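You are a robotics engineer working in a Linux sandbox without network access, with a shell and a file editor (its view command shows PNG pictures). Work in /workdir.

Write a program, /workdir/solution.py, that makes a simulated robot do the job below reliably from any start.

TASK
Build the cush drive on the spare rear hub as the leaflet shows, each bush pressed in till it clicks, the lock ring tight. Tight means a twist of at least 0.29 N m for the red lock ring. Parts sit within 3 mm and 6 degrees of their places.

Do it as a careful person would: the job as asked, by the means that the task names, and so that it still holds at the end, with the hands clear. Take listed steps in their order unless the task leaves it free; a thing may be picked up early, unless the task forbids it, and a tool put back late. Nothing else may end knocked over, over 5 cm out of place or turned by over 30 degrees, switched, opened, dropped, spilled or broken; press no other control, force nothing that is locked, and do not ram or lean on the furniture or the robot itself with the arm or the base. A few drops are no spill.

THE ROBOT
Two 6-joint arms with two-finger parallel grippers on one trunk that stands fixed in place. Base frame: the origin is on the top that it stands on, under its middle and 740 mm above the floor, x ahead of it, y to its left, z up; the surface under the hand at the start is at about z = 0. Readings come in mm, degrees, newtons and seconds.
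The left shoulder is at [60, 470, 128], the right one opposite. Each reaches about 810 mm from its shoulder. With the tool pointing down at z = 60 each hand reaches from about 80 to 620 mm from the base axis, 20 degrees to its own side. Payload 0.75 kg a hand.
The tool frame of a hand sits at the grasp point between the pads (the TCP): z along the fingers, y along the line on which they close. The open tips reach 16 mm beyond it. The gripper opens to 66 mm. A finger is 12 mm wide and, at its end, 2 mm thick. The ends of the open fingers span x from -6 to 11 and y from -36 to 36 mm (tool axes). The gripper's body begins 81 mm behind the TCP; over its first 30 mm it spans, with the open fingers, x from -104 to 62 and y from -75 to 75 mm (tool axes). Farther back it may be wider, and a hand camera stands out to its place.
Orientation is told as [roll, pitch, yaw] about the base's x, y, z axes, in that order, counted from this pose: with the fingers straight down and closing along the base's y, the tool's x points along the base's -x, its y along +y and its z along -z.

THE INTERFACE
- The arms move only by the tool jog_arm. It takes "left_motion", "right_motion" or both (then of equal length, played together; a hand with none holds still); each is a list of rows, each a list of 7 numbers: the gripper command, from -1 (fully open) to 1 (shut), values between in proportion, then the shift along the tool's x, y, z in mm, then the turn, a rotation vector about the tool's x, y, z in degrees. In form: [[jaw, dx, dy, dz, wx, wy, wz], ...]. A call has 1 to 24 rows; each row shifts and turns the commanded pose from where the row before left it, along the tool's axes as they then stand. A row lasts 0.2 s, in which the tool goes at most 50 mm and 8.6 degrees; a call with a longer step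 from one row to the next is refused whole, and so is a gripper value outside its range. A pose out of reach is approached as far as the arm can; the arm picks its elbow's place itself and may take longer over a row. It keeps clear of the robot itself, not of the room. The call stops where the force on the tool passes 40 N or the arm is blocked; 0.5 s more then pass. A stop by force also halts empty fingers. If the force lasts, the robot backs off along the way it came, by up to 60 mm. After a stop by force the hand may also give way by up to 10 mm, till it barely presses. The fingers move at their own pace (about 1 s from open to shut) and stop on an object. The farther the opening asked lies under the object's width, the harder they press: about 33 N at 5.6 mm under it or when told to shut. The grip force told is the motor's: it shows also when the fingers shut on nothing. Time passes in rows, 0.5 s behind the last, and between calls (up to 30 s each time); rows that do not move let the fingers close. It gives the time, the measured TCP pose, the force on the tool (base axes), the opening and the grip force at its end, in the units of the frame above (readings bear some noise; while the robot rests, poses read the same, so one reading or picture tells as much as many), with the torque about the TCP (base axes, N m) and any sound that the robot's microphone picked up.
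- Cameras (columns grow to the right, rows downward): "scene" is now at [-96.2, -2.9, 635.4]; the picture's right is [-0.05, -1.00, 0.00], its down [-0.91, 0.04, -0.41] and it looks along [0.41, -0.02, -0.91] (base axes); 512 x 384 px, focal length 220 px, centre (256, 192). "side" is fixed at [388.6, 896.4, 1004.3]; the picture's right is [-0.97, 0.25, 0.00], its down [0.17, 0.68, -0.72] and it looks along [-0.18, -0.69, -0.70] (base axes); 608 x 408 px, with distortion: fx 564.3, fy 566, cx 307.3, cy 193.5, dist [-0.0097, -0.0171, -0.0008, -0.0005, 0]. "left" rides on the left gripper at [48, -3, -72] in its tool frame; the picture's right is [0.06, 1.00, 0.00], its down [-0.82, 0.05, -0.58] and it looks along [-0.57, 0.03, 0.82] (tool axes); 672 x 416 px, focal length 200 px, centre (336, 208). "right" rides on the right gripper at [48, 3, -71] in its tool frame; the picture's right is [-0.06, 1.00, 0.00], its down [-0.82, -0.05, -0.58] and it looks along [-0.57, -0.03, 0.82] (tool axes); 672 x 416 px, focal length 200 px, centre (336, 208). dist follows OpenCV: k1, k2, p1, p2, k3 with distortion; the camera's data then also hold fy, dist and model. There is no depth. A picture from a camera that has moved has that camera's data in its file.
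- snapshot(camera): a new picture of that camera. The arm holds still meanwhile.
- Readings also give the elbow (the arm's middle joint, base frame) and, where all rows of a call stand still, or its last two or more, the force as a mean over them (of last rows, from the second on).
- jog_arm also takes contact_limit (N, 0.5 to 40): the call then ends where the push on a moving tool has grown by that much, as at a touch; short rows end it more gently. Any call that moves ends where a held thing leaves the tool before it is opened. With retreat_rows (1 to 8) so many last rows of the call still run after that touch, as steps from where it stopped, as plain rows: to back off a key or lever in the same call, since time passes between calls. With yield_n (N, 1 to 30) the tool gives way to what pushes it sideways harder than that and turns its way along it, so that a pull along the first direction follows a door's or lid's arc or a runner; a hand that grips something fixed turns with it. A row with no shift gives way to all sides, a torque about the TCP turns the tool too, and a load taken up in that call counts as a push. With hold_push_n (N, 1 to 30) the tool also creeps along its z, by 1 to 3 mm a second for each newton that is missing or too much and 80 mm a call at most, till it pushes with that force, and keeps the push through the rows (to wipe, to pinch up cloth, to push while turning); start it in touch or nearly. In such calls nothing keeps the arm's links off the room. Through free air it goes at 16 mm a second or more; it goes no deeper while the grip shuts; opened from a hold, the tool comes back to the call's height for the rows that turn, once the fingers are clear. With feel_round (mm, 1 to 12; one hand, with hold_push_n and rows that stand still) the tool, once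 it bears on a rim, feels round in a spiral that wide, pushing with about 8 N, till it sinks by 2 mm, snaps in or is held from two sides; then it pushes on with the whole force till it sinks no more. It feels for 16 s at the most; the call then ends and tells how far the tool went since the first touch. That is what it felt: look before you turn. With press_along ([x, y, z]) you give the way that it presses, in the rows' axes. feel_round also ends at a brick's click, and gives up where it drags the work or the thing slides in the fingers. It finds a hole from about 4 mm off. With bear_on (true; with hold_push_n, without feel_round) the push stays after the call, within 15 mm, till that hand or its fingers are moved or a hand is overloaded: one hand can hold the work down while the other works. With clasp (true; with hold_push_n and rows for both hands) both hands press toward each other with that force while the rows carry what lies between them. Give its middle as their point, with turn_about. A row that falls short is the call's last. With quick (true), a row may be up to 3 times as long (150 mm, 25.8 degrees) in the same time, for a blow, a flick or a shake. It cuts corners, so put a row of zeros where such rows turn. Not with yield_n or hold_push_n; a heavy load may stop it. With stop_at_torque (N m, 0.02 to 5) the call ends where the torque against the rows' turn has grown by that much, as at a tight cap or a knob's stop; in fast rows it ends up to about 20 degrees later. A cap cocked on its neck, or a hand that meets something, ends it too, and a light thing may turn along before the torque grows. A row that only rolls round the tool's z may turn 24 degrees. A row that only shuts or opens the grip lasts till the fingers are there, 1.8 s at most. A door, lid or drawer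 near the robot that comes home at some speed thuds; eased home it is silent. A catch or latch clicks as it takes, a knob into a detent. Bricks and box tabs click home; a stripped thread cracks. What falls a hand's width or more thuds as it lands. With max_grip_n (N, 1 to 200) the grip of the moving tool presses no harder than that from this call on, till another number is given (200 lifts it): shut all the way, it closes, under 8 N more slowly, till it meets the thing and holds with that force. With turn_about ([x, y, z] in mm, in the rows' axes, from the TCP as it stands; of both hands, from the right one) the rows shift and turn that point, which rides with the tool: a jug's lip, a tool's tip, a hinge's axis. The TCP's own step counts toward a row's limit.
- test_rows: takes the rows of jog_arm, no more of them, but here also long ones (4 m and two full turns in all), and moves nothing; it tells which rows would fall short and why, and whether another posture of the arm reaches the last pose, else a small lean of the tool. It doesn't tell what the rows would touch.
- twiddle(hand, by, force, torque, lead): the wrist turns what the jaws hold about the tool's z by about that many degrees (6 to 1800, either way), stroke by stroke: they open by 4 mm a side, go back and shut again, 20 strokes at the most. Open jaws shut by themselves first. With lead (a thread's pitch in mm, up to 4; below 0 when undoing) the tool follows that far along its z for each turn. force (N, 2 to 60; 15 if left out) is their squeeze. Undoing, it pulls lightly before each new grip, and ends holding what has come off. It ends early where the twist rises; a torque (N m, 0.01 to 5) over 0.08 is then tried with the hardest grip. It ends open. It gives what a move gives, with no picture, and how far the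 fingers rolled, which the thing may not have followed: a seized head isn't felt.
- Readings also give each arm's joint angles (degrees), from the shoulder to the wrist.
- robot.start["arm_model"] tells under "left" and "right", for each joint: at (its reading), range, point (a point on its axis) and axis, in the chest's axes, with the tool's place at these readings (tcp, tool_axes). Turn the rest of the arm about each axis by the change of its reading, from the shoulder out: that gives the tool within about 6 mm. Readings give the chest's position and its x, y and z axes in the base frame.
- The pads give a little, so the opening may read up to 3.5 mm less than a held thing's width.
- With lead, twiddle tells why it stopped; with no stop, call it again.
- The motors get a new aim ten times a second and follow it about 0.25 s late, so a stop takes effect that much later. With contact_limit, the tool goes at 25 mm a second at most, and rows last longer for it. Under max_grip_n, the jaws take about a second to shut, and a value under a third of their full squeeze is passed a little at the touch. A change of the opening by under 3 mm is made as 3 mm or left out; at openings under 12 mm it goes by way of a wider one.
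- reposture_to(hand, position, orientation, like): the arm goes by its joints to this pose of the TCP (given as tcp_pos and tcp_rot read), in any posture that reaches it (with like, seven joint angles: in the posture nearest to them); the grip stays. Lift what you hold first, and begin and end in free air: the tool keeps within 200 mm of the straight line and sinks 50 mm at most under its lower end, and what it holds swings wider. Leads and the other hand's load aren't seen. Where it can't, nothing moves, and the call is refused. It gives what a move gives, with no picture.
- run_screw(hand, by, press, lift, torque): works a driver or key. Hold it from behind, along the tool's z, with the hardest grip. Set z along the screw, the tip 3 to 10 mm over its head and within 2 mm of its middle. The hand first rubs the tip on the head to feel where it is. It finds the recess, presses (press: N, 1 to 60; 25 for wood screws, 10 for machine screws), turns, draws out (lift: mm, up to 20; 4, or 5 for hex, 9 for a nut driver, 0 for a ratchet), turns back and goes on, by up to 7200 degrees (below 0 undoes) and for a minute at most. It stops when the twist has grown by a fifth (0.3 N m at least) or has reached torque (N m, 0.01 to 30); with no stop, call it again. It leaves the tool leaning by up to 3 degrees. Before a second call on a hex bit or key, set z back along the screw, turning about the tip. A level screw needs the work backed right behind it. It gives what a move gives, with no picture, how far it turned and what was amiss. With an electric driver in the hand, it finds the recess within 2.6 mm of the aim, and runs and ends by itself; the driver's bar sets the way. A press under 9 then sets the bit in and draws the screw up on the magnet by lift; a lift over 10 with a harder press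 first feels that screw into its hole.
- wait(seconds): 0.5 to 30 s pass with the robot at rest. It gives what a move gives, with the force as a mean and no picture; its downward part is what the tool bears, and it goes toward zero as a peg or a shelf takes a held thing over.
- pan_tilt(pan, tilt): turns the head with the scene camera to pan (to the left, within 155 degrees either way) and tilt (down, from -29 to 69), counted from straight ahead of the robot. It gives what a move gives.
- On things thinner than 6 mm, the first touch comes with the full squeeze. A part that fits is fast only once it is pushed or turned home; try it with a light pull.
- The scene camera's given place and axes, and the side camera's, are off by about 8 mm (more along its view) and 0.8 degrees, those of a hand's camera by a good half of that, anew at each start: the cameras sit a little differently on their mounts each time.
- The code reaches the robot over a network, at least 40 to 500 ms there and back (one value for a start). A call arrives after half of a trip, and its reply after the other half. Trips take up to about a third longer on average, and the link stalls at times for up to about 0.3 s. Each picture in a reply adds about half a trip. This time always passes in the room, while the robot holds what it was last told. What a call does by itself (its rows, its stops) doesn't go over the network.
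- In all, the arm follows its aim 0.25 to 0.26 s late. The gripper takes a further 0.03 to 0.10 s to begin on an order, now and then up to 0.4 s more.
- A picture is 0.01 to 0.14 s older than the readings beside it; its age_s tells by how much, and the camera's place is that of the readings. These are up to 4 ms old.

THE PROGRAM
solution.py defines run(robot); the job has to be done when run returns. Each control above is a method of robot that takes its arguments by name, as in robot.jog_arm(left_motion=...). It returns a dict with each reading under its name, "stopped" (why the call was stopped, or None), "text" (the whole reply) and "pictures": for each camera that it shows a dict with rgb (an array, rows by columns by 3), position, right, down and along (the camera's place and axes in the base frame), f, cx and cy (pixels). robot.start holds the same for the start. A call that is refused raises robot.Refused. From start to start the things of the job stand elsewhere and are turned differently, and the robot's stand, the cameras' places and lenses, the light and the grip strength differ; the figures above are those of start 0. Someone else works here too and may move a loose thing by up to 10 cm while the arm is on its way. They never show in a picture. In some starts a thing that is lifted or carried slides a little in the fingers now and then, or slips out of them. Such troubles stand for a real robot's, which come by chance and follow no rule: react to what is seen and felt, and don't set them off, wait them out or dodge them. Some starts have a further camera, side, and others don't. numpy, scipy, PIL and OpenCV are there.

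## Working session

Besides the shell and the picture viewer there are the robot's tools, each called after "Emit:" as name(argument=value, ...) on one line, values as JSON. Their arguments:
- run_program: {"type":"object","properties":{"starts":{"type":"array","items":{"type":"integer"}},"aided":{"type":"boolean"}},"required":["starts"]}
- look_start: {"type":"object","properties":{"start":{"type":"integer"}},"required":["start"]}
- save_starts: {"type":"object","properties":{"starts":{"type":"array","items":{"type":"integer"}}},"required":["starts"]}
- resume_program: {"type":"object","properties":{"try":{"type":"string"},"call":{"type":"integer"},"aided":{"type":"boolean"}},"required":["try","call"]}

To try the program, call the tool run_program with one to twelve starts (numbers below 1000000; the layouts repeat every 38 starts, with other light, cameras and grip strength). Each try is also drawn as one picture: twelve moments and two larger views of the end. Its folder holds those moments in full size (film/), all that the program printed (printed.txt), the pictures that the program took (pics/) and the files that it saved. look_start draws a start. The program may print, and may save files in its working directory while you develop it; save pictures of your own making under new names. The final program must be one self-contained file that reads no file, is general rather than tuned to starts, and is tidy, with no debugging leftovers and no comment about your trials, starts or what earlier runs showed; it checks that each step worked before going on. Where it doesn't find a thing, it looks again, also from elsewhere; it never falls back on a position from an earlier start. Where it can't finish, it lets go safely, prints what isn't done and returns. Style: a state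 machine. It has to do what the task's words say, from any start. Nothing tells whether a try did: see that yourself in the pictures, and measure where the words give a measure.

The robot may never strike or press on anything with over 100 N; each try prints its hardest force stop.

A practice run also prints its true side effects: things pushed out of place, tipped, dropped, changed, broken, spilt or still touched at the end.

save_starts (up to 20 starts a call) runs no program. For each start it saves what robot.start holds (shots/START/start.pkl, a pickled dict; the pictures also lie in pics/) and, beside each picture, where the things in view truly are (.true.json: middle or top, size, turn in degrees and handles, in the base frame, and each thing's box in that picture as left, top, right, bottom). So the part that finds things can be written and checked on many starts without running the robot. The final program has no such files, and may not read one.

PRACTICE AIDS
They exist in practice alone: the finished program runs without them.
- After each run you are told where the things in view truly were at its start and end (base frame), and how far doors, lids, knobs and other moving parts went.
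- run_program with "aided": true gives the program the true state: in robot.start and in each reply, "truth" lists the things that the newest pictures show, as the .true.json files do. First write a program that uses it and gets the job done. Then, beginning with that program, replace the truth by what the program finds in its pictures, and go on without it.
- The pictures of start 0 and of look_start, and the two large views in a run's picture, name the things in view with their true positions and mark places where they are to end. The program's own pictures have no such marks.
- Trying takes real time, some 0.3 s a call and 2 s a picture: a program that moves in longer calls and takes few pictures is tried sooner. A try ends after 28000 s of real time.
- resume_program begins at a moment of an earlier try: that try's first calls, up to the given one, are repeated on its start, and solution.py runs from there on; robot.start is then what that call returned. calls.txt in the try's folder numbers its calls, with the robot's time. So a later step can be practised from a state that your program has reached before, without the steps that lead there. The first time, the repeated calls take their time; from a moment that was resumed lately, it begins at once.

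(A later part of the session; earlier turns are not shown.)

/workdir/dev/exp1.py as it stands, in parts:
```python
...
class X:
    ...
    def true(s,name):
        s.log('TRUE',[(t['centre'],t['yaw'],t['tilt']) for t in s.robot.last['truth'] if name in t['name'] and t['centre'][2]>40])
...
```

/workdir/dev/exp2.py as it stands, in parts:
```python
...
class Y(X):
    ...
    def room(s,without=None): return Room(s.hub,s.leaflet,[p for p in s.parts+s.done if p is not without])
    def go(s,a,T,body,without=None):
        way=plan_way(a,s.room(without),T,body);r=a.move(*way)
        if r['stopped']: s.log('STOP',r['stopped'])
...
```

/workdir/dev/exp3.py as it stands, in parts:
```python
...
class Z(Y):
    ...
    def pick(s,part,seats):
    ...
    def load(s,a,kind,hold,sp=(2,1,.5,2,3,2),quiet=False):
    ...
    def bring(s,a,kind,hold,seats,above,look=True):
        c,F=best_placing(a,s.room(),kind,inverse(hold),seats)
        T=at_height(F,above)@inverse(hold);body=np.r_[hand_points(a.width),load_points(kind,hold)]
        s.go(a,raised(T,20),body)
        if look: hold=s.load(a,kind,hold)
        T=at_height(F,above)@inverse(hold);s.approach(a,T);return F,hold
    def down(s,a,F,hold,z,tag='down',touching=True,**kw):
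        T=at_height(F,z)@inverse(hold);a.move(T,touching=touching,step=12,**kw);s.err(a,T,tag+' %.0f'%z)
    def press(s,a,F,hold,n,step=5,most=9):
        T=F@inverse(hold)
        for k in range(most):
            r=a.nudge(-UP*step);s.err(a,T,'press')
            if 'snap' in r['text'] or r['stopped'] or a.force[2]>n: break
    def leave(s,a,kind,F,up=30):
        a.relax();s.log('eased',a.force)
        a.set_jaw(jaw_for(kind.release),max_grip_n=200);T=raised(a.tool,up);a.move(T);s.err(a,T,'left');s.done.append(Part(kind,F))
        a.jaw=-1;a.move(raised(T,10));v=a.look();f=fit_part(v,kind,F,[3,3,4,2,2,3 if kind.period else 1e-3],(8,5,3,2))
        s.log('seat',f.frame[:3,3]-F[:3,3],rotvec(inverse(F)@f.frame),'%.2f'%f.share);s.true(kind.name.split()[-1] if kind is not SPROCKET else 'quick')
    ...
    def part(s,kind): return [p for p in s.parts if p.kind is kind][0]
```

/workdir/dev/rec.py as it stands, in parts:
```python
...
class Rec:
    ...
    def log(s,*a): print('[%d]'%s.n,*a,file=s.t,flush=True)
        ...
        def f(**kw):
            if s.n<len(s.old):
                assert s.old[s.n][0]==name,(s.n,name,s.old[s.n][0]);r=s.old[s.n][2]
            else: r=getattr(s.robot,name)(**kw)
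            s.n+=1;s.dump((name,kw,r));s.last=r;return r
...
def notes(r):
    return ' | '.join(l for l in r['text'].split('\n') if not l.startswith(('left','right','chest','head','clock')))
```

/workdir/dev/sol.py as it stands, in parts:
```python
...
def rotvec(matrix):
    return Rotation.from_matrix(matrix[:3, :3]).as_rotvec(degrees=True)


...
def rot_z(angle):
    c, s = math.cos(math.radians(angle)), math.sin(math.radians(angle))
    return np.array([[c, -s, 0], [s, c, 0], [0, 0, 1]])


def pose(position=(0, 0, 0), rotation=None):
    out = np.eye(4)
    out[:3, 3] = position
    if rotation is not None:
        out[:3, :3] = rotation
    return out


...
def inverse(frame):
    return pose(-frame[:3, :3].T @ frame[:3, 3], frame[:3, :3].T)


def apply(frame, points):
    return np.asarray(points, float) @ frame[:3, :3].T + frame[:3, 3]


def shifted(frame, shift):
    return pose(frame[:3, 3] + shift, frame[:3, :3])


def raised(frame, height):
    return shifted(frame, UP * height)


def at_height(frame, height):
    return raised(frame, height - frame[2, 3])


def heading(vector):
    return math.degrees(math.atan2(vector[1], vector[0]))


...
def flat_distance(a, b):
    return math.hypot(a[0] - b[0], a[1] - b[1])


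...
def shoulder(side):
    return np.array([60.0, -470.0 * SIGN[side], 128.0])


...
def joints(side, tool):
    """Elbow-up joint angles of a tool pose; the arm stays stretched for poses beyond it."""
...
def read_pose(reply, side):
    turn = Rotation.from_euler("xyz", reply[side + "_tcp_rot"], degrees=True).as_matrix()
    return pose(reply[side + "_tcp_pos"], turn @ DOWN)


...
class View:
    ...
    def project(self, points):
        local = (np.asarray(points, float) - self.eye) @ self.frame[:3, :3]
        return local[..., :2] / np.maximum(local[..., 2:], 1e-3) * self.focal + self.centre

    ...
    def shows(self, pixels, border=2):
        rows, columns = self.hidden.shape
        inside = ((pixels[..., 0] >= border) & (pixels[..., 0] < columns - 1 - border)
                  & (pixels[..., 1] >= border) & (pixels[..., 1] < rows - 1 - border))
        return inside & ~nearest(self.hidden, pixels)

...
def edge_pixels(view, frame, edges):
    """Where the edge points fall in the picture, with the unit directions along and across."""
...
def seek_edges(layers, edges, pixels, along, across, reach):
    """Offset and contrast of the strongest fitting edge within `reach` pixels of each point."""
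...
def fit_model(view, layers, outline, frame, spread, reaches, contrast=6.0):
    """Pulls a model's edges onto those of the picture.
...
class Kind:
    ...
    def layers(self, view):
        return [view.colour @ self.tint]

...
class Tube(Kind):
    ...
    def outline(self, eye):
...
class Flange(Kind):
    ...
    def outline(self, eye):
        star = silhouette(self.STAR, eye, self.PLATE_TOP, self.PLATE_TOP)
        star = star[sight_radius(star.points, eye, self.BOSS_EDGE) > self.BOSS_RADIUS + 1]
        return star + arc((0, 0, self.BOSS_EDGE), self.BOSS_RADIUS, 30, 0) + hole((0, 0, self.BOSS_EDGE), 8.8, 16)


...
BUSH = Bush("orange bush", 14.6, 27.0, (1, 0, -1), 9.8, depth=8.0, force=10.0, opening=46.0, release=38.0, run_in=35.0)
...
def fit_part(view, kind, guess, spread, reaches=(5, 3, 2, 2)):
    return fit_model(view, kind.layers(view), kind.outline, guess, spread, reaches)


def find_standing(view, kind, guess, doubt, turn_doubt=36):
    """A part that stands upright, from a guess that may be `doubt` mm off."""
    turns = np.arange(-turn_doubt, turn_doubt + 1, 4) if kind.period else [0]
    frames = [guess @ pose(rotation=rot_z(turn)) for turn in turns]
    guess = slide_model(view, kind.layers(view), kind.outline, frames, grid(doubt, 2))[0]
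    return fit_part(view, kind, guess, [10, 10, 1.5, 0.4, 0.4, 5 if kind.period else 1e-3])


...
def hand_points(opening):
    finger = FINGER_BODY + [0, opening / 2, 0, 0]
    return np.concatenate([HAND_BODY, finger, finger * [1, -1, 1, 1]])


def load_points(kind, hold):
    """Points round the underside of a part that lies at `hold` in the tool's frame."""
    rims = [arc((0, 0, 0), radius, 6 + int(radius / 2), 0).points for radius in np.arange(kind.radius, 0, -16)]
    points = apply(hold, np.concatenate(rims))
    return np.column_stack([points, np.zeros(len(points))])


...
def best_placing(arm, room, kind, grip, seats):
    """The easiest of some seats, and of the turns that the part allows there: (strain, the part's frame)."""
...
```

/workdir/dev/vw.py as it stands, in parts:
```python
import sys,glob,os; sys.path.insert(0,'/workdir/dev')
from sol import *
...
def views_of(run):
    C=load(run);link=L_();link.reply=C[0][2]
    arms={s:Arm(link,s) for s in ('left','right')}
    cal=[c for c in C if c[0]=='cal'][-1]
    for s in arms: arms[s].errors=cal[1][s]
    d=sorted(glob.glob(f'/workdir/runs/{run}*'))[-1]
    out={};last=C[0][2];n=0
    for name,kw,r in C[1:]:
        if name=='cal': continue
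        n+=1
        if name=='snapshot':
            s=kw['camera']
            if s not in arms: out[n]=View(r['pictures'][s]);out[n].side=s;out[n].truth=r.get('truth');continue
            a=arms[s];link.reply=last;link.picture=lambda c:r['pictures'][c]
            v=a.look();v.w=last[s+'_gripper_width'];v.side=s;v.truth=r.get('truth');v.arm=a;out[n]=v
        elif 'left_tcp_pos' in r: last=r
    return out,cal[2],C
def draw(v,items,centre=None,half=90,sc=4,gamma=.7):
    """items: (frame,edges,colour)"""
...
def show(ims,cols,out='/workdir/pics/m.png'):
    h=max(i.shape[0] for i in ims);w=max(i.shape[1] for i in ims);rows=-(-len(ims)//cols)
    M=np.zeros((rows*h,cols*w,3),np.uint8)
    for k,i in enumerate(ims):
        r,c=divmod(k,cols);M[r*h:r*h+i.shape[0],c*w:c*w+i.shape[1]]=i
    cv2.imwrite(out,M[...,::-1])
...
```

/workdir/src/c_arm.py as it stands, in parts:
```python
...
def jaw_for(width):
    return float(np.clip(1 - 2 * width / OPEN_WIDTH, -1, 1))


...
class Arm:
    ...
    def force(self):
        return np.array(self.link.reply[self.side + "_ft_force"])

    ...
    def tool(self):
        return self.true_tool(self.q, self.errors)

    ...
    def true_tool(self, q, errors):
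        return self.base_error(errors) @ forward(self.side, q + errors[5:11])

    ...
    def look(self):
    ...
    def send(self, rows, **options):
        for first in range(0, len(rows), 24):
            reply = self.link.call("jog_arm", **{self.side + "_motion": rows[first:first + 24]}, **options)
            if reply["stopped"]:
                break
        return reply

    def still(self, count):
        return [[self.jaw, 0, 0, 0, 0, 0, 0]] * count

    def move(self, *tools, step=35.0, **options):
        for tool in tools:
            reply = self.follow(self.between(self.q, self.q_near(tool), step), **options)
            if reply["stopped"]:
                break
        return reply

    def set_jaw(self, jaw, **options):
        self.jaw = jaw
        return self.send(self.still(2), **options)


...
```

```bash
cd /workdir; cat > solution.py <<'P'
import sys; sys.path.insert(0,'/workdir/dev')
from exp3 import *
def run(robot):
    robot=Rec(robot,('009',52))
    x=Z(robot);x.end()
    p=min([p for p in x.parts if p.kind is BUSH],key=lambda p:flat_distance(p.place,(230,144)));home=p.frame
    seat=min(x.pockets,key=lambda f:flat_distance(f[:3,3],(226,25)));hold=None
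    def put(a,hold):
        F=pose(home[:3,3],rot_z(heading((a.tool@hold)[:,0])));T=F@inverse(hold)
        x.go(a,raised(T,25),hand_points(30));a.move(raised(T,1));a.set_jaw(jaw_for(46),max_grip_n=200);a.move(raised(T,30))
        p.frame=home;x.parts.append(p)
    BUSH.depth=19;BUSH.force=200
    for mode in ('tap','feel'):
        for off in [(0,0),(2,0),(-1,0),(0,1.5),(0,-1.5),(3,0),(-2,0),(0,2.5),(0,-2.5),(1.5,1.5),(-.5,-1)]:
            if hold is None:
                a,hold=x.pick(p,[seat]);c,F=best_placing(a,x.room(),BUSH,inverse(hold),[seat])
                x.go(a,at_height(F,104)@inverse(hold),np.r_[hand_points(30),load_points(BUSH,hold)]);hold=x.load(a,BUSH,hold)
            ax=(F@inverse(hold))[:3,:2];G=shifted(F,ax@off);out=[];txt=''
            def note():
                b=(a.tool@hold)[:3,3];out.append('z%.0f(%.1f %.1f)F%.0f'%(b[2],*((b-F[:3,3])*[1,1,0])@ax,a.force[2]))
            for z in (92,81): a.move(at_height(G,z)@inverse(hold))
            note();t0=x.link.reply['clock']
            if mode=='feel':
                r=a.send(a.still(4),hold_push_n=6,feel_round=4,press_along=[float(k) for k in a.tool[:3,:3].T@-UP]);note();txt=notes(r)[40:100]
            else:
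                for z in (76,70): r=a.move(at_height(G,z)@inverse(hold),touching=True);note()
            if r['stopped']: a.aim=a.q
            w=a.width;new=x.load(a,BUSH,hold,(1,1,2));tl=rotvec(new[:3,:3]@hold[:3,:3].T)
            x.log('TRY',mode,off,*out,'w',w,'piv %.1f'%tl[1],[(t['centre'][2],t['tilt']) for t in robot.last['truth'] if 'bush' in t['name'] and t['centre'][2]>40],'%.0fs'%(r['clock']-t0),txt)
            for k in range(2): a.move(at_height(G,106)@inverse(hold))
            new=x.load(a,BUSH,new,(1,1,2))
            if abs(rotvec(new[:3,:3]@hold[:3,:3].T)[1])>2 or np.linalg.norm(new[:3,3]-hold[:3,3])>1.5:
                put(a,new);hold=None
P
```

```text
(no output)
```

Emit:
resume_program(try="009_start24", call=52, aided=true)

```text
start 24: the program crashed; ended at 92 s after 1 calls; force stops 0; side effects: none; picture: runs/017_start24/film.png
truly, at the start (base frame, mm): blue inner spacer middle [323.0, 353.0, 6.0], turned 27.0 degrees; five-pin drive flange middle [379.0, 153.0, 24.0], turned 116.0 degrees; quick-change sprocket middle [354.0, -251.0, 23.0], turned -90.0 degrees; black axle collar middle [440.0, -24.0, 10.0], turned 146.0 degrees; orange cush bush middle [158.0, 11.0, 14.0], turned 116.0 degrees; orange cush bush middle [230.0, 144.0, 14.0], turned 137.0 degrees; orange cush bush middle [66.0, 111.0, 14.0], turned 143.0 degrees; orange cush bush middle [94.0, 51.0, 14.0], turned -37.0 degrees; orange cush bush middle [110.0, 164.0, 14.0], turned 68.0 degrees; red lock ring middle [94.0, -73.0, 7.0], turned -46.0 degrees; awning hub grease tin middle [477.0, -506.0, 34.0], turned -94.0 degrees; steel drip pan middle [422.0, -497.0, 10.0], turned -94.0 degrees; awning contact spray can middle [597.0,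 -509.0, 107.0], turned -94.0 degrees; black sprocket rest middle [354.0, -251.0, 10.0], turned -100.0 degrees; cush drive leaflet middle [613.0, 71.0, 133.0], turned -93.0 degrees; steel drip pan middle [489.0, 461.0, 10.0], turned -94.0 degrees
truly, at the end (base frame, mm): blue inner spacer middle [323.0, 353.0, 6.0], turned 27.0 degrees; five-pin drive flange middle [379.0, 153.0, 24.0], turned 116.0 degrees; quick-change sprocket middle [354.0, -251.0, 23.0], turned -90.0 degrees; black axle collar middle [440.0, -24.0, 10.0], turned 146.0 degrees; orange cush bush middle [158.0, 11.0, 14.0], turned 116.0 degrees; orange cush bush middle [230.0, 144.0, 14.0], turned 137.0 degrees; orange cush bush middle [66.0, 111.0, 14.0], turned 143.0 degrees; orange cush bush middle [94.0, 51.0, 14.0], turned -37.0 degrees; orange cush bush middle [110.0, 164.0, 14.0], turned 68.0 degrees; red lock ring middle [94.0, -73.0, 7.0], turned -46.0 degrees; steel drip pan middle [422.0, -497.0, 10.0], turned -94.0 degrees; black sprocket rest middle [354.0, -251.0, 10.0], turned -100.0 degrees; awning hub grease tin middle [477.0, -506.0, 34.0], turned -94.0 degrees; steel drip pan middle [489.0, 461.0, 10.0], turned -94.0 degrees; awning contact spray can middle [597.0, -509.0, 107.0], turned -94.0 degrees; awning chain lube can middle [663.0, 449.0, 107.0], turned -94.0 degrees
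Traceback (most recent call last):
  File "solution.py", line 16, in run
    a,hold=x.pick(p,[seat]);c,F=best_placing(a,x.room(),BUSH,inverse(hold),[seat])
           ~~~~~~^^^^^^^^^^
  File "/workdir/dev/exp3.py", line 15, in pick
    a.jaw=jaw_for(kind.opening)
    ^^^^^
AttributeError: 'NoneType' object has no attribute 'jaw' and no __dict__ for setting new attributes
```

```bash
cd /workdir; cat runs/017_start24/log.txt | sed 's/  */ /g' | grep -E 'TRY' | cut -c1-200;  cat runs/017_start24/log.txt | sed 's/  */ /g' | grep -E -A2 ' lift ' | grep load | cut -c1-200
```

```text
(no output)
```

```bash
cd /workdir; sed -i 's/(226,25)));hold=None/(226,25)));seat=at_height(seat,72);hold=None/' solution.py
```

```text
(no output)
```

Emit:
resume_program(try="009_start24", call=52, aided=true)

```text
start 24: the program ran to its end; ended at 727 s after 483 calls; force stops 27, the hardest at 86 N; side effects: none; picture: runs/018_start24/film.png
truly, at the start (base frame, mm): blue inner spacer middle [323.0, 353.0, 6.0], turned 27.0 degrees; five-pin drive flange middle [379.0, 153.0, 24.0], turned 116.0 degrees; quick-change sprocket middle [354.0, -251.0, 23.0], turned -90.0 degrees; black axle collar middle [440.0, -24.0, 10.0], turned 146.0 degrees; orange cush bush middle [158.0, 11.0, 14.0], turned 116.0 degrees; orange cush bush middle [230.0, 144.0, 14.0], turned 137.0 degrees; orange cush bush middle [66.0, 111.0, 14.0], turned 143.0 degrees; orange cush bush middle [94.0, 51.0, 14.0], turned -37.0 degrees; orange cush bush middle [110.0, 164.0, 14.0], turned 68.0 degrees; red lock ring middle [94.0, -73.0, 7.0], turned -46.0 degrees; awning hub grease tin middle [477.0, -506.0, 34.0], turned -94.0 degrees; steel drip pan middle [422.0,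 -497.0, 10.0], turned -94.0 degrees; awning contact spray can middle [597.0, -509.0, 107.0], turned -94.0 degrees; black sprocket rest middle [354.0, -251.0, 10.0], turned -100.0 degrees; cush drive leaflet middle [613.0, 71.0, 133.0], turned -93.0 degrees; steel drip pan middle [489.0, 461.0, 10.0], turned -94.0 degrees
truly, at the end (base frame, mm): blue inner spacer middle [323.0, 353.0, 6.0], turned 27.0 degrees; five-pin drive flange middle [379.0, 153.0, 24.0], turned 116.0 degrees; quick-change sprocket middle [354.0, -251.0, 23.0], turned -90.0 degrees; black axle collar middle [440.0, -24.0, 10.0], turned 146.0 degrees; orange cush bush middle [158.0, 11.0, 14.0], turned 116.0 degrees; orange cush bush middle [226.0, 25.0, 76.0], turned -77.0 degrees; orange cush bush middle [66.0, 111.0, 14.0], turned 143.0 degrees; orange cush bush middle [94.0, 51.0, 14.0], turned -37.0 degrees; orange cush bush middle [110.0, 164.0, 14.0], turned 68.0 degrees; red lock ring middle [94.0, -73.0, 7.0], turned -46.0 degrees; steel drip pan middle [422.0, -497.0, 10.0], turned -94.0 degrees; black sprocket rest middle [354.0, -251.0, 10.0], turned -100.0 degrees; awning hub grease tin middle [477.0, -506.0, 34.0], turned -94.0 degrees; awning contact spray can middle [597.0, -509.0, 107.0], turned -94.0 degrees; cush drive leaflet middle [613.0, 71.0, 133.0], turned -93.0 degrees
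```

```bash
cd /workdir; cat runs/018_start24/log.txt | sed 's/  */ /g' | grep -E 'TRY' | cut -c1-200;  cat runs/018_start24/log.txt | sed 's/  */ /g' | grep -E -A2 ' lift ' | grep load | cut -c1-200
```

```text
[73] TRY tap (0, 0) z80(0.8 1.1)F1 z76(0.9 0.0)F2 z71(0.3 -0.2)F7 w 22.4 piv -2.6 [(85.0, 1)] 2s 
[81] TRY tap (2, 0) z81(2.5 -0.3)F2 z77(2.2 -1.0)F12 z76(0.7 -1.4)F16 w 22.8 piv 5.4 [(90.0, 4)] 2s 
[110] TRY tap (-1, 0) z81(-1.2 0.9)F3 z77(-1.0 0.9)F8 z73(0.7 0.9)F7 w 23.8 piv -5.1 [(88.0, 15)] 2s 
[142] TRY tap (0, 1.5) z81(0.2 1.1)F3 z77(-0.4 1.6)F7 z74(0.2 0.7)F14 w 24.4 piv -9.6 [(89.0, 11)] 2s 
[171] TRY tap (0, -1.5) z81(0.7 -1.8)F2 z77(1.0 -2.0)F4 z75(1.0 -1.5)F5 w 22.8 piv -4.3 [(84.0, 2)] 2s 
[179] TRY tap (3, 0) z82(3.2 -0.7)F3 z78(3.0 -1.3)F13 z77(2.2 -1.1)F16 w 22.8 piv 2.1 [(91.0, 2)] 2s 
[208] TRY tap (-2, 0) z81(-2.7 -0.0)F4 z77(-2.5 0.9)F3 z76(-2.5 0.7)F18 w 24.1 piv -2.1 [(91.0, 4)] 2s 
[237] TRY tap (0, 2.5) z81(-0.2 3.3)F2 z77(-0.1 3.1)F8 z77(-0.5 2.8)F20 w 22.8 piv -0.2 [(91.0, 2)] 2s 
[245] TRY tap (0, -2.5) z80(-0.3 -1.5)F4 z77(-1.0 -1.5)F14 z77(-1.1 -1.5)F19 w 22.8 piv -1.3 [(91.0, 3)] 2s 
[253] TRY tap (1.5, 1.5) z79(1.4 2.5)F2 z78(1.7 2.5)F8 z76(0.6 2.3)F8 w 22.8 piv 3.1 [(85.0, 2)] 2s 
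[282] TRY tap (-0.5, -1) z82(-0.7 -0.7)F2 z77(-0.8 -0.3)F15 z76(-0.8 -0.3)F17 w 22.8 piv -3.4 [(90.0, 5)] 2s 
[310] TRY feel (0, 0) z81(-0.0 -0.7)F3 z73(1.6 -1.1)F-0 w 22.4 piv -5.4 [(87.0, 5)] 18s : [-0.7, 1.6, -4.5]
[338] TRY feel (2, 0) z82(1.9 -0.2)F3 z70(-2.3 -0.2)F5 w 23.4 piv 15.5 [(86.0, 23)] 5s : [2.7, -2.3, -6.6] | stopped in row 4 (left hand): it sank 
[366] TRY feel (-1, 0) z80(-1.0 0.6)F3 z71(1.3 1.6)F5 w 22.8 piv -3.6 [(85.0, 2)] 9s : [-0.7, 2.4, -6.5] | stopped in row 4 (left hand): it sank 
[373] TRY feel (0, 1.5) z81(-1.5 2.3)F2 z71(2.4 -0.8)F8 w 22.4 piv -5.2 [(85.0, 3)] 10s : [-4.7, 0.9, -6.3] | stopped in row 4 (left hand): it sank 
[380] TRY feel (0, -1.5) z80(0.0 0.3)F3 z67(1.4 0.3)F6 w 25.4 piv -6.2 [(81.0, 3)] 12s : [-1.2, 0.3, -3.3] | stops so far: 1, the hardest at 86 N |
[406] TRY feel (3, 0) z2(35.0 66.3)F0 z2(35.0 66.3)F11 w 26.1 piv 0.5 [(83.0, 1)] 2s : [0.0, 0.0, 0.0] | stops so far: 20, the hardest at 86 N | 
[432] TRY feel (-2, 0) z80(-1.8 0.3)F3 z75(-1.9 -0.3)F13 w 0.0 piv -0.9 [(76.0, 0)] 18s : [-0.7, 0.6, -1.3] | heard: snap | stops so far: 27, the ha
[466] TRY feel (0, 2.5) z83(1.0 3.1)F15 z77(-1.1 0.8)F8 w 0.0 piv -0.7 [(76.0, 0)] 10s : [-0.8, -3.1, -5.3] | stops so far: 27, the hardest at 86 N
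[494] TRY feel (0, -2.5) z83(-0.2 -1.9)F18 z77(-3.5 -0.9)F7 w 0.0 piv -0.0 [(76.0, 0)] 7s : [2.7, -2.5, -5.3] | stops so far: 27, the hardest at 86 N 
[501] TRY feel (1.5, 1.5) z83(1.7 1.7)F16 z77(-3.7 -1.2)F12 w 0.0 piv -0.0 [(76.0, 0)] 17s : [0.1, -5.9, -5.2] | stops so far: 27, the hardest at 86 N
[532] TRY feel (-0.5, -1) z81(-1.3 -1.7)F7 z76(-2.2 -0.9)F6 w 0.0 piv -1.2 [(76.0, 0)] 4s : [1.4, -0.1, -5.0] | stops so far: 27, the hardest at 86 N 
[68] load [ 2.92 0.43 22.23] moved [ 0.86 0.43 -0.21] [ 0.08 1.22 -0. ] share 0.63 39 w 22.4
[73] load [ 1.23 0.23 22.94] moved [-1.69 -0.2 0.71] [ 0.24 -2.61 0.01] share 0.50 31 w 22.4
[105] load [ 3.71 -0.02 22.92] moved [ 0.51 -0.02 0.36] [0.32 1.37 0. ] share 0.98 60 w 23.8
[110] load [ 0.15 -0.13 27.06] moved [-3.56 -0.11 4.14] [ 0.22 -5.1 -0.04] share 0.52 33 w 23.8
[137] load [ 1.76 0.04 21.88] moved [0.17 0.04 0.72] [0.1 0.95 0. ] share 0.89 54 w 24.4
[142] load [ 0.3 0.09 21.53] moved [-1.45 0.05 -0.35] [-0.61 -9.58 -0.02] share 0.97 58 w 24.4
[166] load [ 2.95 0.1 22.69] moved [ 0.62 0.1 -0.01] [0.14 0.89 0. ] share 0.68 41 w 22.4
[171] load [ 0.51 0.14 23.93] moved [-2.43 0.03 1.24] [-0.12 -4.33 -0.01] share 0.56 35 w 22.8
[203] load [ 3.32 -0.06 24.02] moved [ 0.25 -0.06 0.51] [0.41 1.28 0. ] share 1.00 62 w 24.1
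[208] load [ 2.94 0.08 23.8 ] moved [-0.39 0.14 -0.22] [-0.48 -2.14 -0.01] share 1.00 62 w 24.1
[232] load [ 2.45 0.16 22.14] moved [ 0.3 0.16 -0.14] [-0.05 0.66 -0. ] share 0.60 36 w 22.4
[237] load [ 2.54 0.14 21.78] moved [ 0.09 -0.02 -0.36] [-0.16 -0.17 0. ] share 0.75 46 w 22.8
[277] load [ 2.87 0.14 22.02] moved [ 0.3 0.14 -0.15] [ 0.07 1.16 -0. ] share 0.61 37 w 22.4
[282] load [ 2.63 0.05 21.06] moved [-0.24 -0.09 -0.96] [ 0.18 -3.37 -0.01] share 0.77 47 w 22.8
[306] load [ 2.24 0.08 20.35] moved [ 0.43 0.08 -0.23] [ 0.09 -2.15 -0. ] share 0.58 35 w 22.4
[310] load [ 1.46 0.25 19.34] moved [-0.78 0.17 -1.01] [-0.45 -5.35 -0.03] share 0.47 28 w 22.4
[334] load [ 3.33 0.15 25.71] moved [-0.05 0.15 0.36] [-0.22 1.02 0. ] share 0.92 57 w 24.1
[338] load [ 7.04 -0.02 24.84] moved [ 3.72 -0.17 -0.87] [ 0.27 15.54 -0.08] share 0.42 28 w 23.4
[362] load [ 4.08 0.05 22.18] moved [ 0.85 0.05 -0.03] [0.09 1.33 0. ] share 0.77 46 w 22.8
[366] load [ 1.73 -0.03 23.45] moved [-2.35 -0.08 1.27] [ 0.14 -3.55 -0.01] share 0.48 30 w 22.8
[402] load [79.17 -0. 88.73] moved [ 0. -0. 0.] [ 0. -0. -0.] share 0.00 0 w 26.1
[428] load [ 1.19 -0.18 22.24] moved [ 0.08 -0.18 -0. ] [-0. -0.03 0. ] share 0.10 5 w 0.0
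[432] load [ 3.5 -0.49 22.33] moved [ 2.31 -0.31 0.09] [-0. -0.9 0. ] share 0.11 5 w 0.0
[462] load [ 2.1 -0.14 21.18] moved [-0.31 -0.14 -0. ] [-0. 0.04 0. ] share 0.08 4 w 0.0
[466] load [ 4.18 -0.13 21.32] moved [2.08 0.01 0.14] [ 0. -0.7 -0. ] share 0.08 4 w 0.0
[490] load [-0.28 0.01 21.54] moved [-0.06 0.01 -0. ] [0. 0.02 0. ] share 0.08 4 w 0.0
[494] load [-0.28 0.01 21.54] moved [-0. -0. 0.] [-0. -0. 0.] share 0.00 0 w 0.0
[528] load [ 0.93 -0.09 21.8 ] moved [-0.4 -0.09 -0. ] [-0. 0.06 -0. ] share 0.09 4 w 0.0
[532] load [ 3.73 0.11 21.94] moved [2.79 0.21 0.14] [ 0. -1.19 0. ] share 0.11 5 w 0.0
```

```bash
cd /workdir/dev; python3 - <<'P'
from vw import *
C=[c for c in load('018') if c[0]!='cal']
for n in range(376,392):
    name,kw,r=C[n]
    if name=='jog_arm': print(n,len(kw['left_motion']),[k for k in kw if 'motion' not in k],r['left_tcp_pos'],r['left_ft_force'],r['left_gripper_width'],notes(r)[:330])
P
```

```text
377 1 [] [229.1, 19.0, 113.9] [0.4, -1.2, 2.1] 22.4 
378 1 [] [230.4, 21.3, 102.4] [-0.2, -1.0, 3.1] 22.4 
379 4 ['hold_push_n', 'feel_round', 'press_along'] [229.1, 22.4, 89.4] [12.0, -33.0, 6.4] 25.4 the left tool went since the first touch: [-1.2, 0.3, -3.3] | stops so far: 1, the hardest at 86 N | stopped in row 4 (left hand): the force on the tool passed its limit at 86 N (the readings are from after the stop); the commanded pose is now the measured one
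381 2 [] [229.5, 22.3, 89.9] [3.2, -10.3, 12.0] 25.4 stops so far: 2, the hardest at 86 N | stopped in row 2 (left hand): the force on the tool passed its limit at 53 N (the readings are from after the stop); the commanded pose is now the measured one
382 2 [] [229.8, 22.2, 90.1] [4.5, -9.2, 11.1] 25.4 stops so far: 3, the hardest at 86 N | stopped in row 2 (left hand): the force on the tool passed its limit at 56 N (the readings are from after the stop); the commanded pose is now the measured one
384 1 [] [229.9, 22.2, 90.2] [2.3, -4.9, 9.8] 25.7 stops so far: 4, the hardest at 86 N | stopped in row 1 (left hand): the force on the tool passed its limit at 51 N (the readings are from after the stop); the commanded pose is now the measured one
385 4 [] [230.0, 22.2, 90.4] [4.1, -9.8, 10.0] 25.7 stops so far: 5, the hardest at 86 N | stopped in row 2 (left hand): the force on the tool passed its limit at 56 N (the readings are from after the stop); the commanded pose is now the measured one
386 2 ['max_grip_n'] [229.9, 21.9, 90.7] [-0.1, 6.4, -4.3] 25.7 stops so far: 5, the hardest at 86 N
387 4 [] [229.9, 22.0, 90.7] [2.7, -7.1, 6.0] 25.7 stops so far: 6, the hardest at 86 N | stopped in row 2 (left hand): the force on the tool passed its limit at 59 N (the readings are from after the stop); the commanded pose is now the measured one
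388 1 [] [229.9, 22.0, 90.7] [2.6, -4.9, 9.0] 25.7 stops so far: 7, the hardest at 86 N | stopped in row 1 (left hand): the force on the tool passed its limit at 50 N (the readings are from after the stop); the commanded pose is now the measured one
390 1 [] [230.0, 21.9, 90.8] [4.0, -7.5, 8.1] 25.7 stops so far: 8, the hardest at 86 N | stopped in row 1 (left hand): the force on the tool passed its limit at 49 N (the readings are from after the stop); the commanded pose is now the measured one
391 18 [] [230.0, 22.0, 90.8] [8.9, -21.6, 8.8] 25.7 stops so far: 9, the hardest at 86 N | stopped in row 3 (left hand): the force on the tool passed its limit at 49 N (the readings are from after the stop); the commanded pose is now the measured one
```

```bash
cd /workdir/dev; cat > t27.py <<'P'
from vw import *
np.set_printoptions(suppress=True,precision=2,linewidth=200)
# bush on the table: free tilt and size
for run in ('013','018'):
  V,hub,C=views_of(run)
  for n,v in V.items():
    if n<53 or v.side not in('left','right') or v.w<40: continue
    bs=[t for t in v.truth if 'bush' in t['name'] and t['centre'][2]<20 and flat_distance(t['centre'],v.tool[:3,3])<12]
    if not bs or v.tool[2,3]>65 or (run=='018' and n>200): continue
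    t=bs[0];f=find_standing(v,BUSH,pose([*t['centre'][:2],0],rot_z(heading(-v.tool[:,0]))),12)
    g=fit_part(v,BUSH,f.frame,[3,3,3,4,4,1e-3]);print(run,n,v.side,t['size'],'z %.2f'%f.frame[2,3],'free',(inverse(f.frame)@g.frame)[:3,3],rotvec(inverse(f.frame)@g.frame),'%.2f'%g.share)
P
export OMP_NUM_THREADS=1; python3 t27.py
```

```text
013 60 left [30.0, 30.0, 27.0] z -0.67 free [-0.01 -0.03 -0.07] [-0.08  0.09 -0.  ] 0.98
013 87 left [30.0, 30.0, 27.0] z -0.59 free [-0.01 -0.04 -0.1 ] [-0.11  0.13  0.  ] 0.98
013 118 left [30.0, 30.0, 27.0] z -0.19 free [ 0.   -0.05 -0.08] [-0.13  0.12  0.  ] 0.98
013 149 right [30.0, 30.0, 27.0] z -1.17 free [0.12 0.03 0.01] [ 0.03 -0.37  0.  ] 0.89
013 180 right [30.0, 30.0, 27.0] z -0.05 free [ 0.13  0.04 -0.01] [ 0.14 -0.42  0.  ] 0.87
018 60 left [30.0, 30.0, 27.0] z -0.62 free [-0.01 -0.04 -0.06] [-0.13  0.12  0.  ] 0.98
018 97 left [30.0, 30.0, 27.0] z -0.36 free [-0.   -0.03 -0.01] [-0.09  0.03  0.  ] 1.00
018 129 left [30.0, 30.0, 27.0] z -0.25 free [ 0.01 -0.02 -0.07] [-0.1   0.05  0.  ] 1.00
018 158 left [30.0, 30.0, 27.0] z -0.11 free [-0.01 -0.02  0.01] [-0.04  0.04 -0.  ] 1.00
018 195 left [30.0, 30.0, 27.0] z -0.31 free [-0.02  0.01 -0.01] [ 0.01  0.09 -0.  ] 1.00
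```

```bash
cd /workdir/dev; cat > t28.py <<'P'
from vw import *
import re
np.set_printoptions(suppress=True,precision=2,linewidth=200)
ims=[]
for run in ('015','016'):
  V,hub,C=views_of(run);C=[c for c in C if c[0]!='cal']
  L=open(glob.glob(f'/workdir/runs/{run}*')[0]+'/log.txt').read().split('\n');k=0
  for i,l in enumerate(L):
    if ' again ' not in l: continue
    pre,grip,n=[int(re.match(r'\[(\d+)',L[i+j]).group(1)) for j in (0,2,4)]
    k+=1
    if run=='015' and k%3 or run=='016' and k>4: continue
    v=V[pre];t=min([t for t in v.truth if 'bush' in t['name']],key=lambda t:flat_distance(t['centre'],v.tool[:3,3]))
    f=find_standing(v,BUSH,pose([*t['centre'][:2],0]),12);a=v.arm
    tool=a.true_tool(joints(a.side,read_pose(C[grip][2],a.side)),a.errors)
    hold=inverse(tool)@pose(f.frame[:3,3],rot_z(heading(-tool[:,0])));hold[1,3]=0
    v=V[n];res=[]
    for sx in (1,1.02,1.04):
      for sy in np.arange(.8,1.01,.02):
       for mode in (0,1):
        sc=np.array([sx,sy,1]);si=sc if mode else np.array([1,sy,1])
        def ol(eye):
            e=BUSH.outline(eye/sc);inner=np.hypot(*e.points[:,:2].T)<11;e.points=e.points*np.where(inner[:,None],si,sc);return e
        g=fit_model(v,BUSH.layers(v),ol,v.tool@hold,[2,.7,.4,.7,3,1e-3],(6,3,2))
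        e=ol(apply(inverse(g.frame),v.eye));e=e[v.shows(v.project(apply(g.frame,e.points)))]
        px,al,ac=edge_pixels(v,g.frame,e);o,st=seek_edges(BUSH.layers(v),e,px,al,ac,2)
        res.append((np.minimum(np.abs(o),1).mean(),sx,round(sy,2),mode,g,e))
    res.sort(key=lambda r:r[0]);print(run,n,'w',v.w,end=' ')
    for r in res[:2]:
        new=inverse(v.tool)@r[4].frame;print('| %.2f'%r[0],*r[1:4],new[:3,3]-hold[:3,3],'%.1f'%rotvec(new[:3,:3]@hold[:3,:3].T)[1],end=' ')
    print()
    if run=='016': ims.append(draw(v,[(res[0][4].frame,res[0][5],(0,255,0))],res[0][4].frame[:3,3]+[0,0,14],half=55,sc=3))
show(ims,4)
P
export OMP_NUM_THREADS=1; python3 t28.py
```

```text
015 146 w 27.1 | 0.20 1 0.96 0 [ 0.3  -0.03  0.13] 0.7 | 0.20 1 0.96 1 [ 0.3  -0.03  0.13] 0.7 
015 239 w 28.4 | 0.21 1 0.96 0 [0.85 0.03 0.21] 0.9 | 0.21 1 0.96 1 [0.85 0.03 0.21] 0.9 
015 332 w 26.4 | 0.22 1 0.94 0 [0.2  0.18 0.28] 0.8 | 0.22 1 0.94 1 [0.2  0.18 0.28] 0.8 
015 428 w 27.7 | 0.18 1 0.94 0 [ 0.74 -0.02  0.12] 1.1 | 0.18 1 0.94 1 [ 0.74 -0.02  0.12] 1.1 
015 536 w 25.7 | 0.22 1 0.9 0 [ 0.57 -0.    0.42] 0.8 | 0.22 1 0.9 1 [ 0.57 -0.    0.42] 0.8 
015 653 w 25.4 | 0.19 1 0.9 0 [0.12 0.02 0.25] 0.9 | 0.19 1 0.9 1 [0.12 0.02 0.25] 0.9 
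015 743 w 24.1 | 0.19 1 0.86 0 [0.32 0.02 0.45] 1.0 | 0.19 1 0.86 1 [0.32 0.02 0.45] 1.0 
016 68 w 22.4 | 0.18 1 0.86 0 [-0.53 -0.02  0.44] 1.0 | 0.18 1 0.86 1 [-0.53 -0.02  0.44] 1.0 
016 96 w 24.4 | 0.18 1 0.86 0 [0.71 0.15 0.34] 0.9 | 0.18 1 0.86 1 [0.71 0.15 0.34] 0.9 
016 131 w 24.4 | 0.19 1 0.86 0 [0.26 0.07 0.36] 1.0 | 0.19 1 0.86 1 [0.26 0.07 0.36] 1.0 
016 166 w 22.8 | 0.21 1 0.86 0 [-0.89  0.06  0.6 ] 1.1 | 0.21 1 0.86 1 [-0.89  0.06  0.6 ] 1.1 
```

View /workdir/pics/m.png

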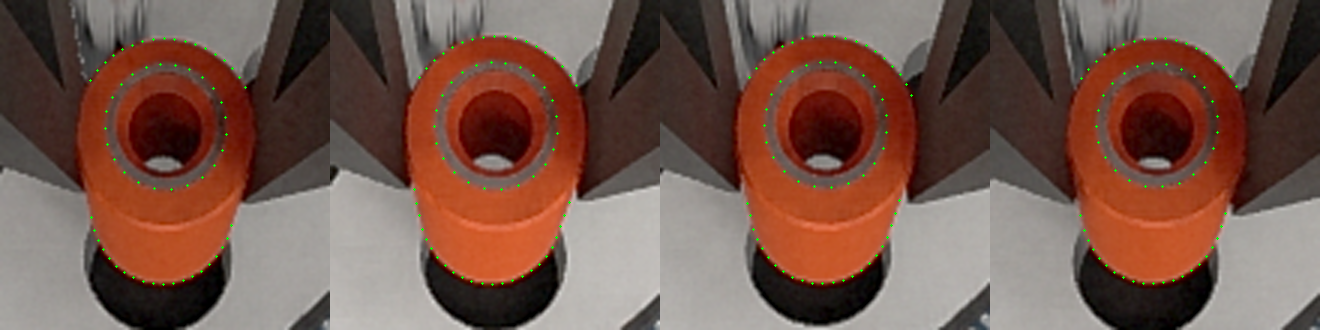

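```bash
cd /workdir; cat > dev/exp4.py <<'P'
from exp3 import *
BUSH.force=200
class W(Z):
    def load(s,a,kind,hold,sp=None,loose=False):
        v=a.look();al=pose(rotation=rot_z(heading(inverse(hold)[:,0]*[1,1,0,0]))) if not kind.period else np.eye(4)
        h=hold@al;ol=kind.outline
        if kind is BUSH:
            sc=np.array([1,min(1,1-.0043*s.link.reply[a.side+'_gripper_force']),1])
            def ol(eye):
                e=BUSH.outline(eye/sc);e.points=e.points*sc;return e
        spread=sp or ([4,.7,2,1,10,1e-3] if loose else [2,.7,.3,.7,3,1e-3])
        f=fit_model(v,kind.layers(v),ol,v.tool@h,spread,(8,5,3,2,2));new=inverse(v.tool)@f.frame@inverse(al)
        s.log('load',new[:3,3],'moved',new[:3,3]-hold[:3,3],rotvec(new[:3,:3]@hold[:3,:3].T),'share %.2f'%f.share,f.count,'w',a.width);return new
    def insert(s,a,F,hold):
        ax=(F@inverse(hold))[:3,:2];bias=np.zeros(3)
        for tap in range(8):
            G=shifted(F,bias);out=[]
            def note():
                b=(a.tool@hold)[:3,3];out.append('z%.0f(%.1f %.1f)F%.0f'%(b[2],*((b-F[:3,3])*[1,1,0])@ax,a.force[2]));return b
            for z in (92,85,81):
                a.move(at_height(G,z)@inverse(hold));b=note()
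            if flat_distance(b,G[:3,3])<.9:
                for z in (78,75.5,73,70.5):
                    a.move(at_height(G,z)@inverse(hold),touching=True);b=note()
                    if b[2]<73.5 or a.force[2]>7.5: break
            s.log('TAP',*out[1:])
            if b[2]<74.5: return hold
            a.move(at_height(G,100)@inverse(hold))
            if a.force[2]>7.5 or len(out)>3:
                miss=(b-G[:3,3])*[1,1,0];bias-=.4*miss/max(.3,np.linalg.norm(miss))
                new=s.load(a,BUSH,hold,loose=True)
                if np.linalg.norm(rotvec(inverse(new)@hold))>2.5: hold=new
        return hold
    def bushes(s):
        bs=sorted([p for p in s.parts if p.kind is BUSH],key=lambda p:-max(flat_distance(p.place,shoulder(x)) for x in SIGN))
        for p in bs:
            a,hold=s.pick(p,s.pockets);hold=s.load(a,BUSH,hold)
            c,F=best_placing(a,s.room(),BUSH,inverse(hold),s.pockets)
            s.go(a,at_height(F,104)@inverse(hold),np.r_[hand_points(30),load_points(BUSH,hold)]);s.load(a,BUSH,hold)
            s.pockets=[x for x in s.pockets if flat_distance(x[:3,3],F[:3,3])>5]
            hold=s.insert(a,F,hold)
            s.down(a,F,hold,66);s.down(a,F,hold,62)
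            if 'snap' not in s.link.reply['text']: s.press(a,F,hold,24,step=3.5,most=6)
            s.leave(a,BUSH,F)
P
cat > solution.py <<'P'
import sys; sys.path.insert(0,'/workdir/dev')
from exp4 import *
def run(robot):
    robot=Rec(robot,('009',52))
    x=W(robot);x.end()
    x.bushes()
    S=[at_height(x.hub,77)]
    a,hold=x.pick(x.part(SPACER),S);hold=x.load(a,SPACER,hold)
    F,hold=x.bring(a,SPACER,hold,S,AXLE_TOP+9,look=False)
    for z in (135,110,85,80): x.down(a,F,hold,z)
    x.leave(a,SPACER,F,70)
    S=[at_height(x.hub,72.5)]
    a,hold=x.pick(x.part(FLANGE),S);hold=x.load(a,FLANGE,hold,(2,1,.5,2,3,2))
    F,hold=x.bring(a,FLANGE,hold,S,AXLE_TOP+9,look=False)
    for z in (135,120,100,93,84,76,70): x.down(a,F,hold,z)
    x.press(a,F,hold,12)
    x.leave(a,FLANGE,F,50)
    S=[at_height(x.hub,97)]
    SPROCKET.depth=12
    a,hold=x.pick(x.part(SPROCKET),S);hold=x.load(a,SPROCKET,hold,(3,3,5,6,6,3));x.true('quick')
    F,hold=x.bring(a,SPROCKET,hold,S,AXLE_TOP+9,look=False);hold=x.load(a,SPROCKET,hold,(3,3,5,6,6,3));x.true('quick')
    for z in (135,126): x.down(a,F,hold,z,touching=False)
    hold=x.load(a,SPROCKET,hold,(3,3,5,6,6,3));x.true('quick')
    for z in (122,116,110,104,98,94): x.down(a,F,hold,z);x.true('quick')
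    x.leave(a,SPROCKET,F,50)
P
```

```text
(no output)
```

Emit:
resume_program(try="009_start24", call=52, aided=true)

```text
start 24: the program ran to its end; ended at 562 s after 377 calls; force stops 0; side effects: none; picture: runs/019_start24/film.png
truly, at the start (base frame, mm): blue inner spacer middle [323.0, 353.0, 6.0], turned 27.0 degrees; five-pin drive flange middle [379.0, 153.0, 24.0], turned 116.0 degrees; quick-change sprocket middle [354.0, -251.0, 23.0], turned -90.0 degrees; black axle collar middle [440.0, -24.0, 10.0], turned 146.0 degrees; orange cush bush middle [158.0, 11.0, 14.0], turned 116.0 degrees; orange cush bush middle [230.0, 144.0, 14.0], turned 137.0 degrees; orange cush bush middle [66.0, 111.0, 14.0], turned 143.0 degrees; orange cush bush middle [94.0, 51.0, 14.0], turned -37.0 degrees; orange cush bush middle [110.0, 164.0, 14.0], turned 68.0 degrees; red lock ring middle [94.0, -73.0, 7.0], turned -46.0 degrees; awning hub grease tin middle [477.0, -506.0, 34.0], turned -94.0 degrees; steel drip pan middle [422.0, -497.0, 10.0], turned -94.0 degrees; awning contact spray can middle [597.0, -509.0, 107.0], turned -94.0 degrees; black sprocket rest middle [354.0, -251.0, 10.0], turned -100.0 degrees; cush drive leaflet middle [613.0, 71.0, 133.0], turned -93.0 degrees; steel drip pan middle [489.0, 461.0, 10.0], turned -94.0 degrees
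truly, at the end (base frame, mm): blue inner spacer middle [261.0, -4.0, 84.0], turned 5.0 degrees; five-pin drive flange middle [263.0, -9.0, 123.0], turned -169.0 degrees; quick-change sprocket middle [260.0, -5.0, 133.0], turned 124.0 degrees; black axle collar middle [440.0, -24.0, 10.0], turned 146.0 degrees; orange cush bush middle [309.0, -9.0, 87.0], turned 98.0 degrees; orange cush bush middle [226.0, 25.0, 76.0], turned 149.0 degrees; orange cush bush middle [222.0, -29.0, 77.0], turned -99.0 degrees; orange cush bush middle [272.0, -49.0, 76.0], turned -23.0 degrees; orange cush bush middle [278.0, 38.0, 76.0], turned 60.0 degrees; red lock ring middle [94.0, -73.0, 7.0], turned -46.0 degrees; black sprocket rest middle [354.0, -250.0, 10.0], turned -100.0 degrees; steel drip pan middle [489.0, 461.0, 10.0], turned -94.0 degrees; cush drive leaflet middle [613.0, 71.0, 133.0], turned -93.0 degrees; awning chain lube can middle [663.0, 449.0, 107.0], turned -94.0 degrees
```

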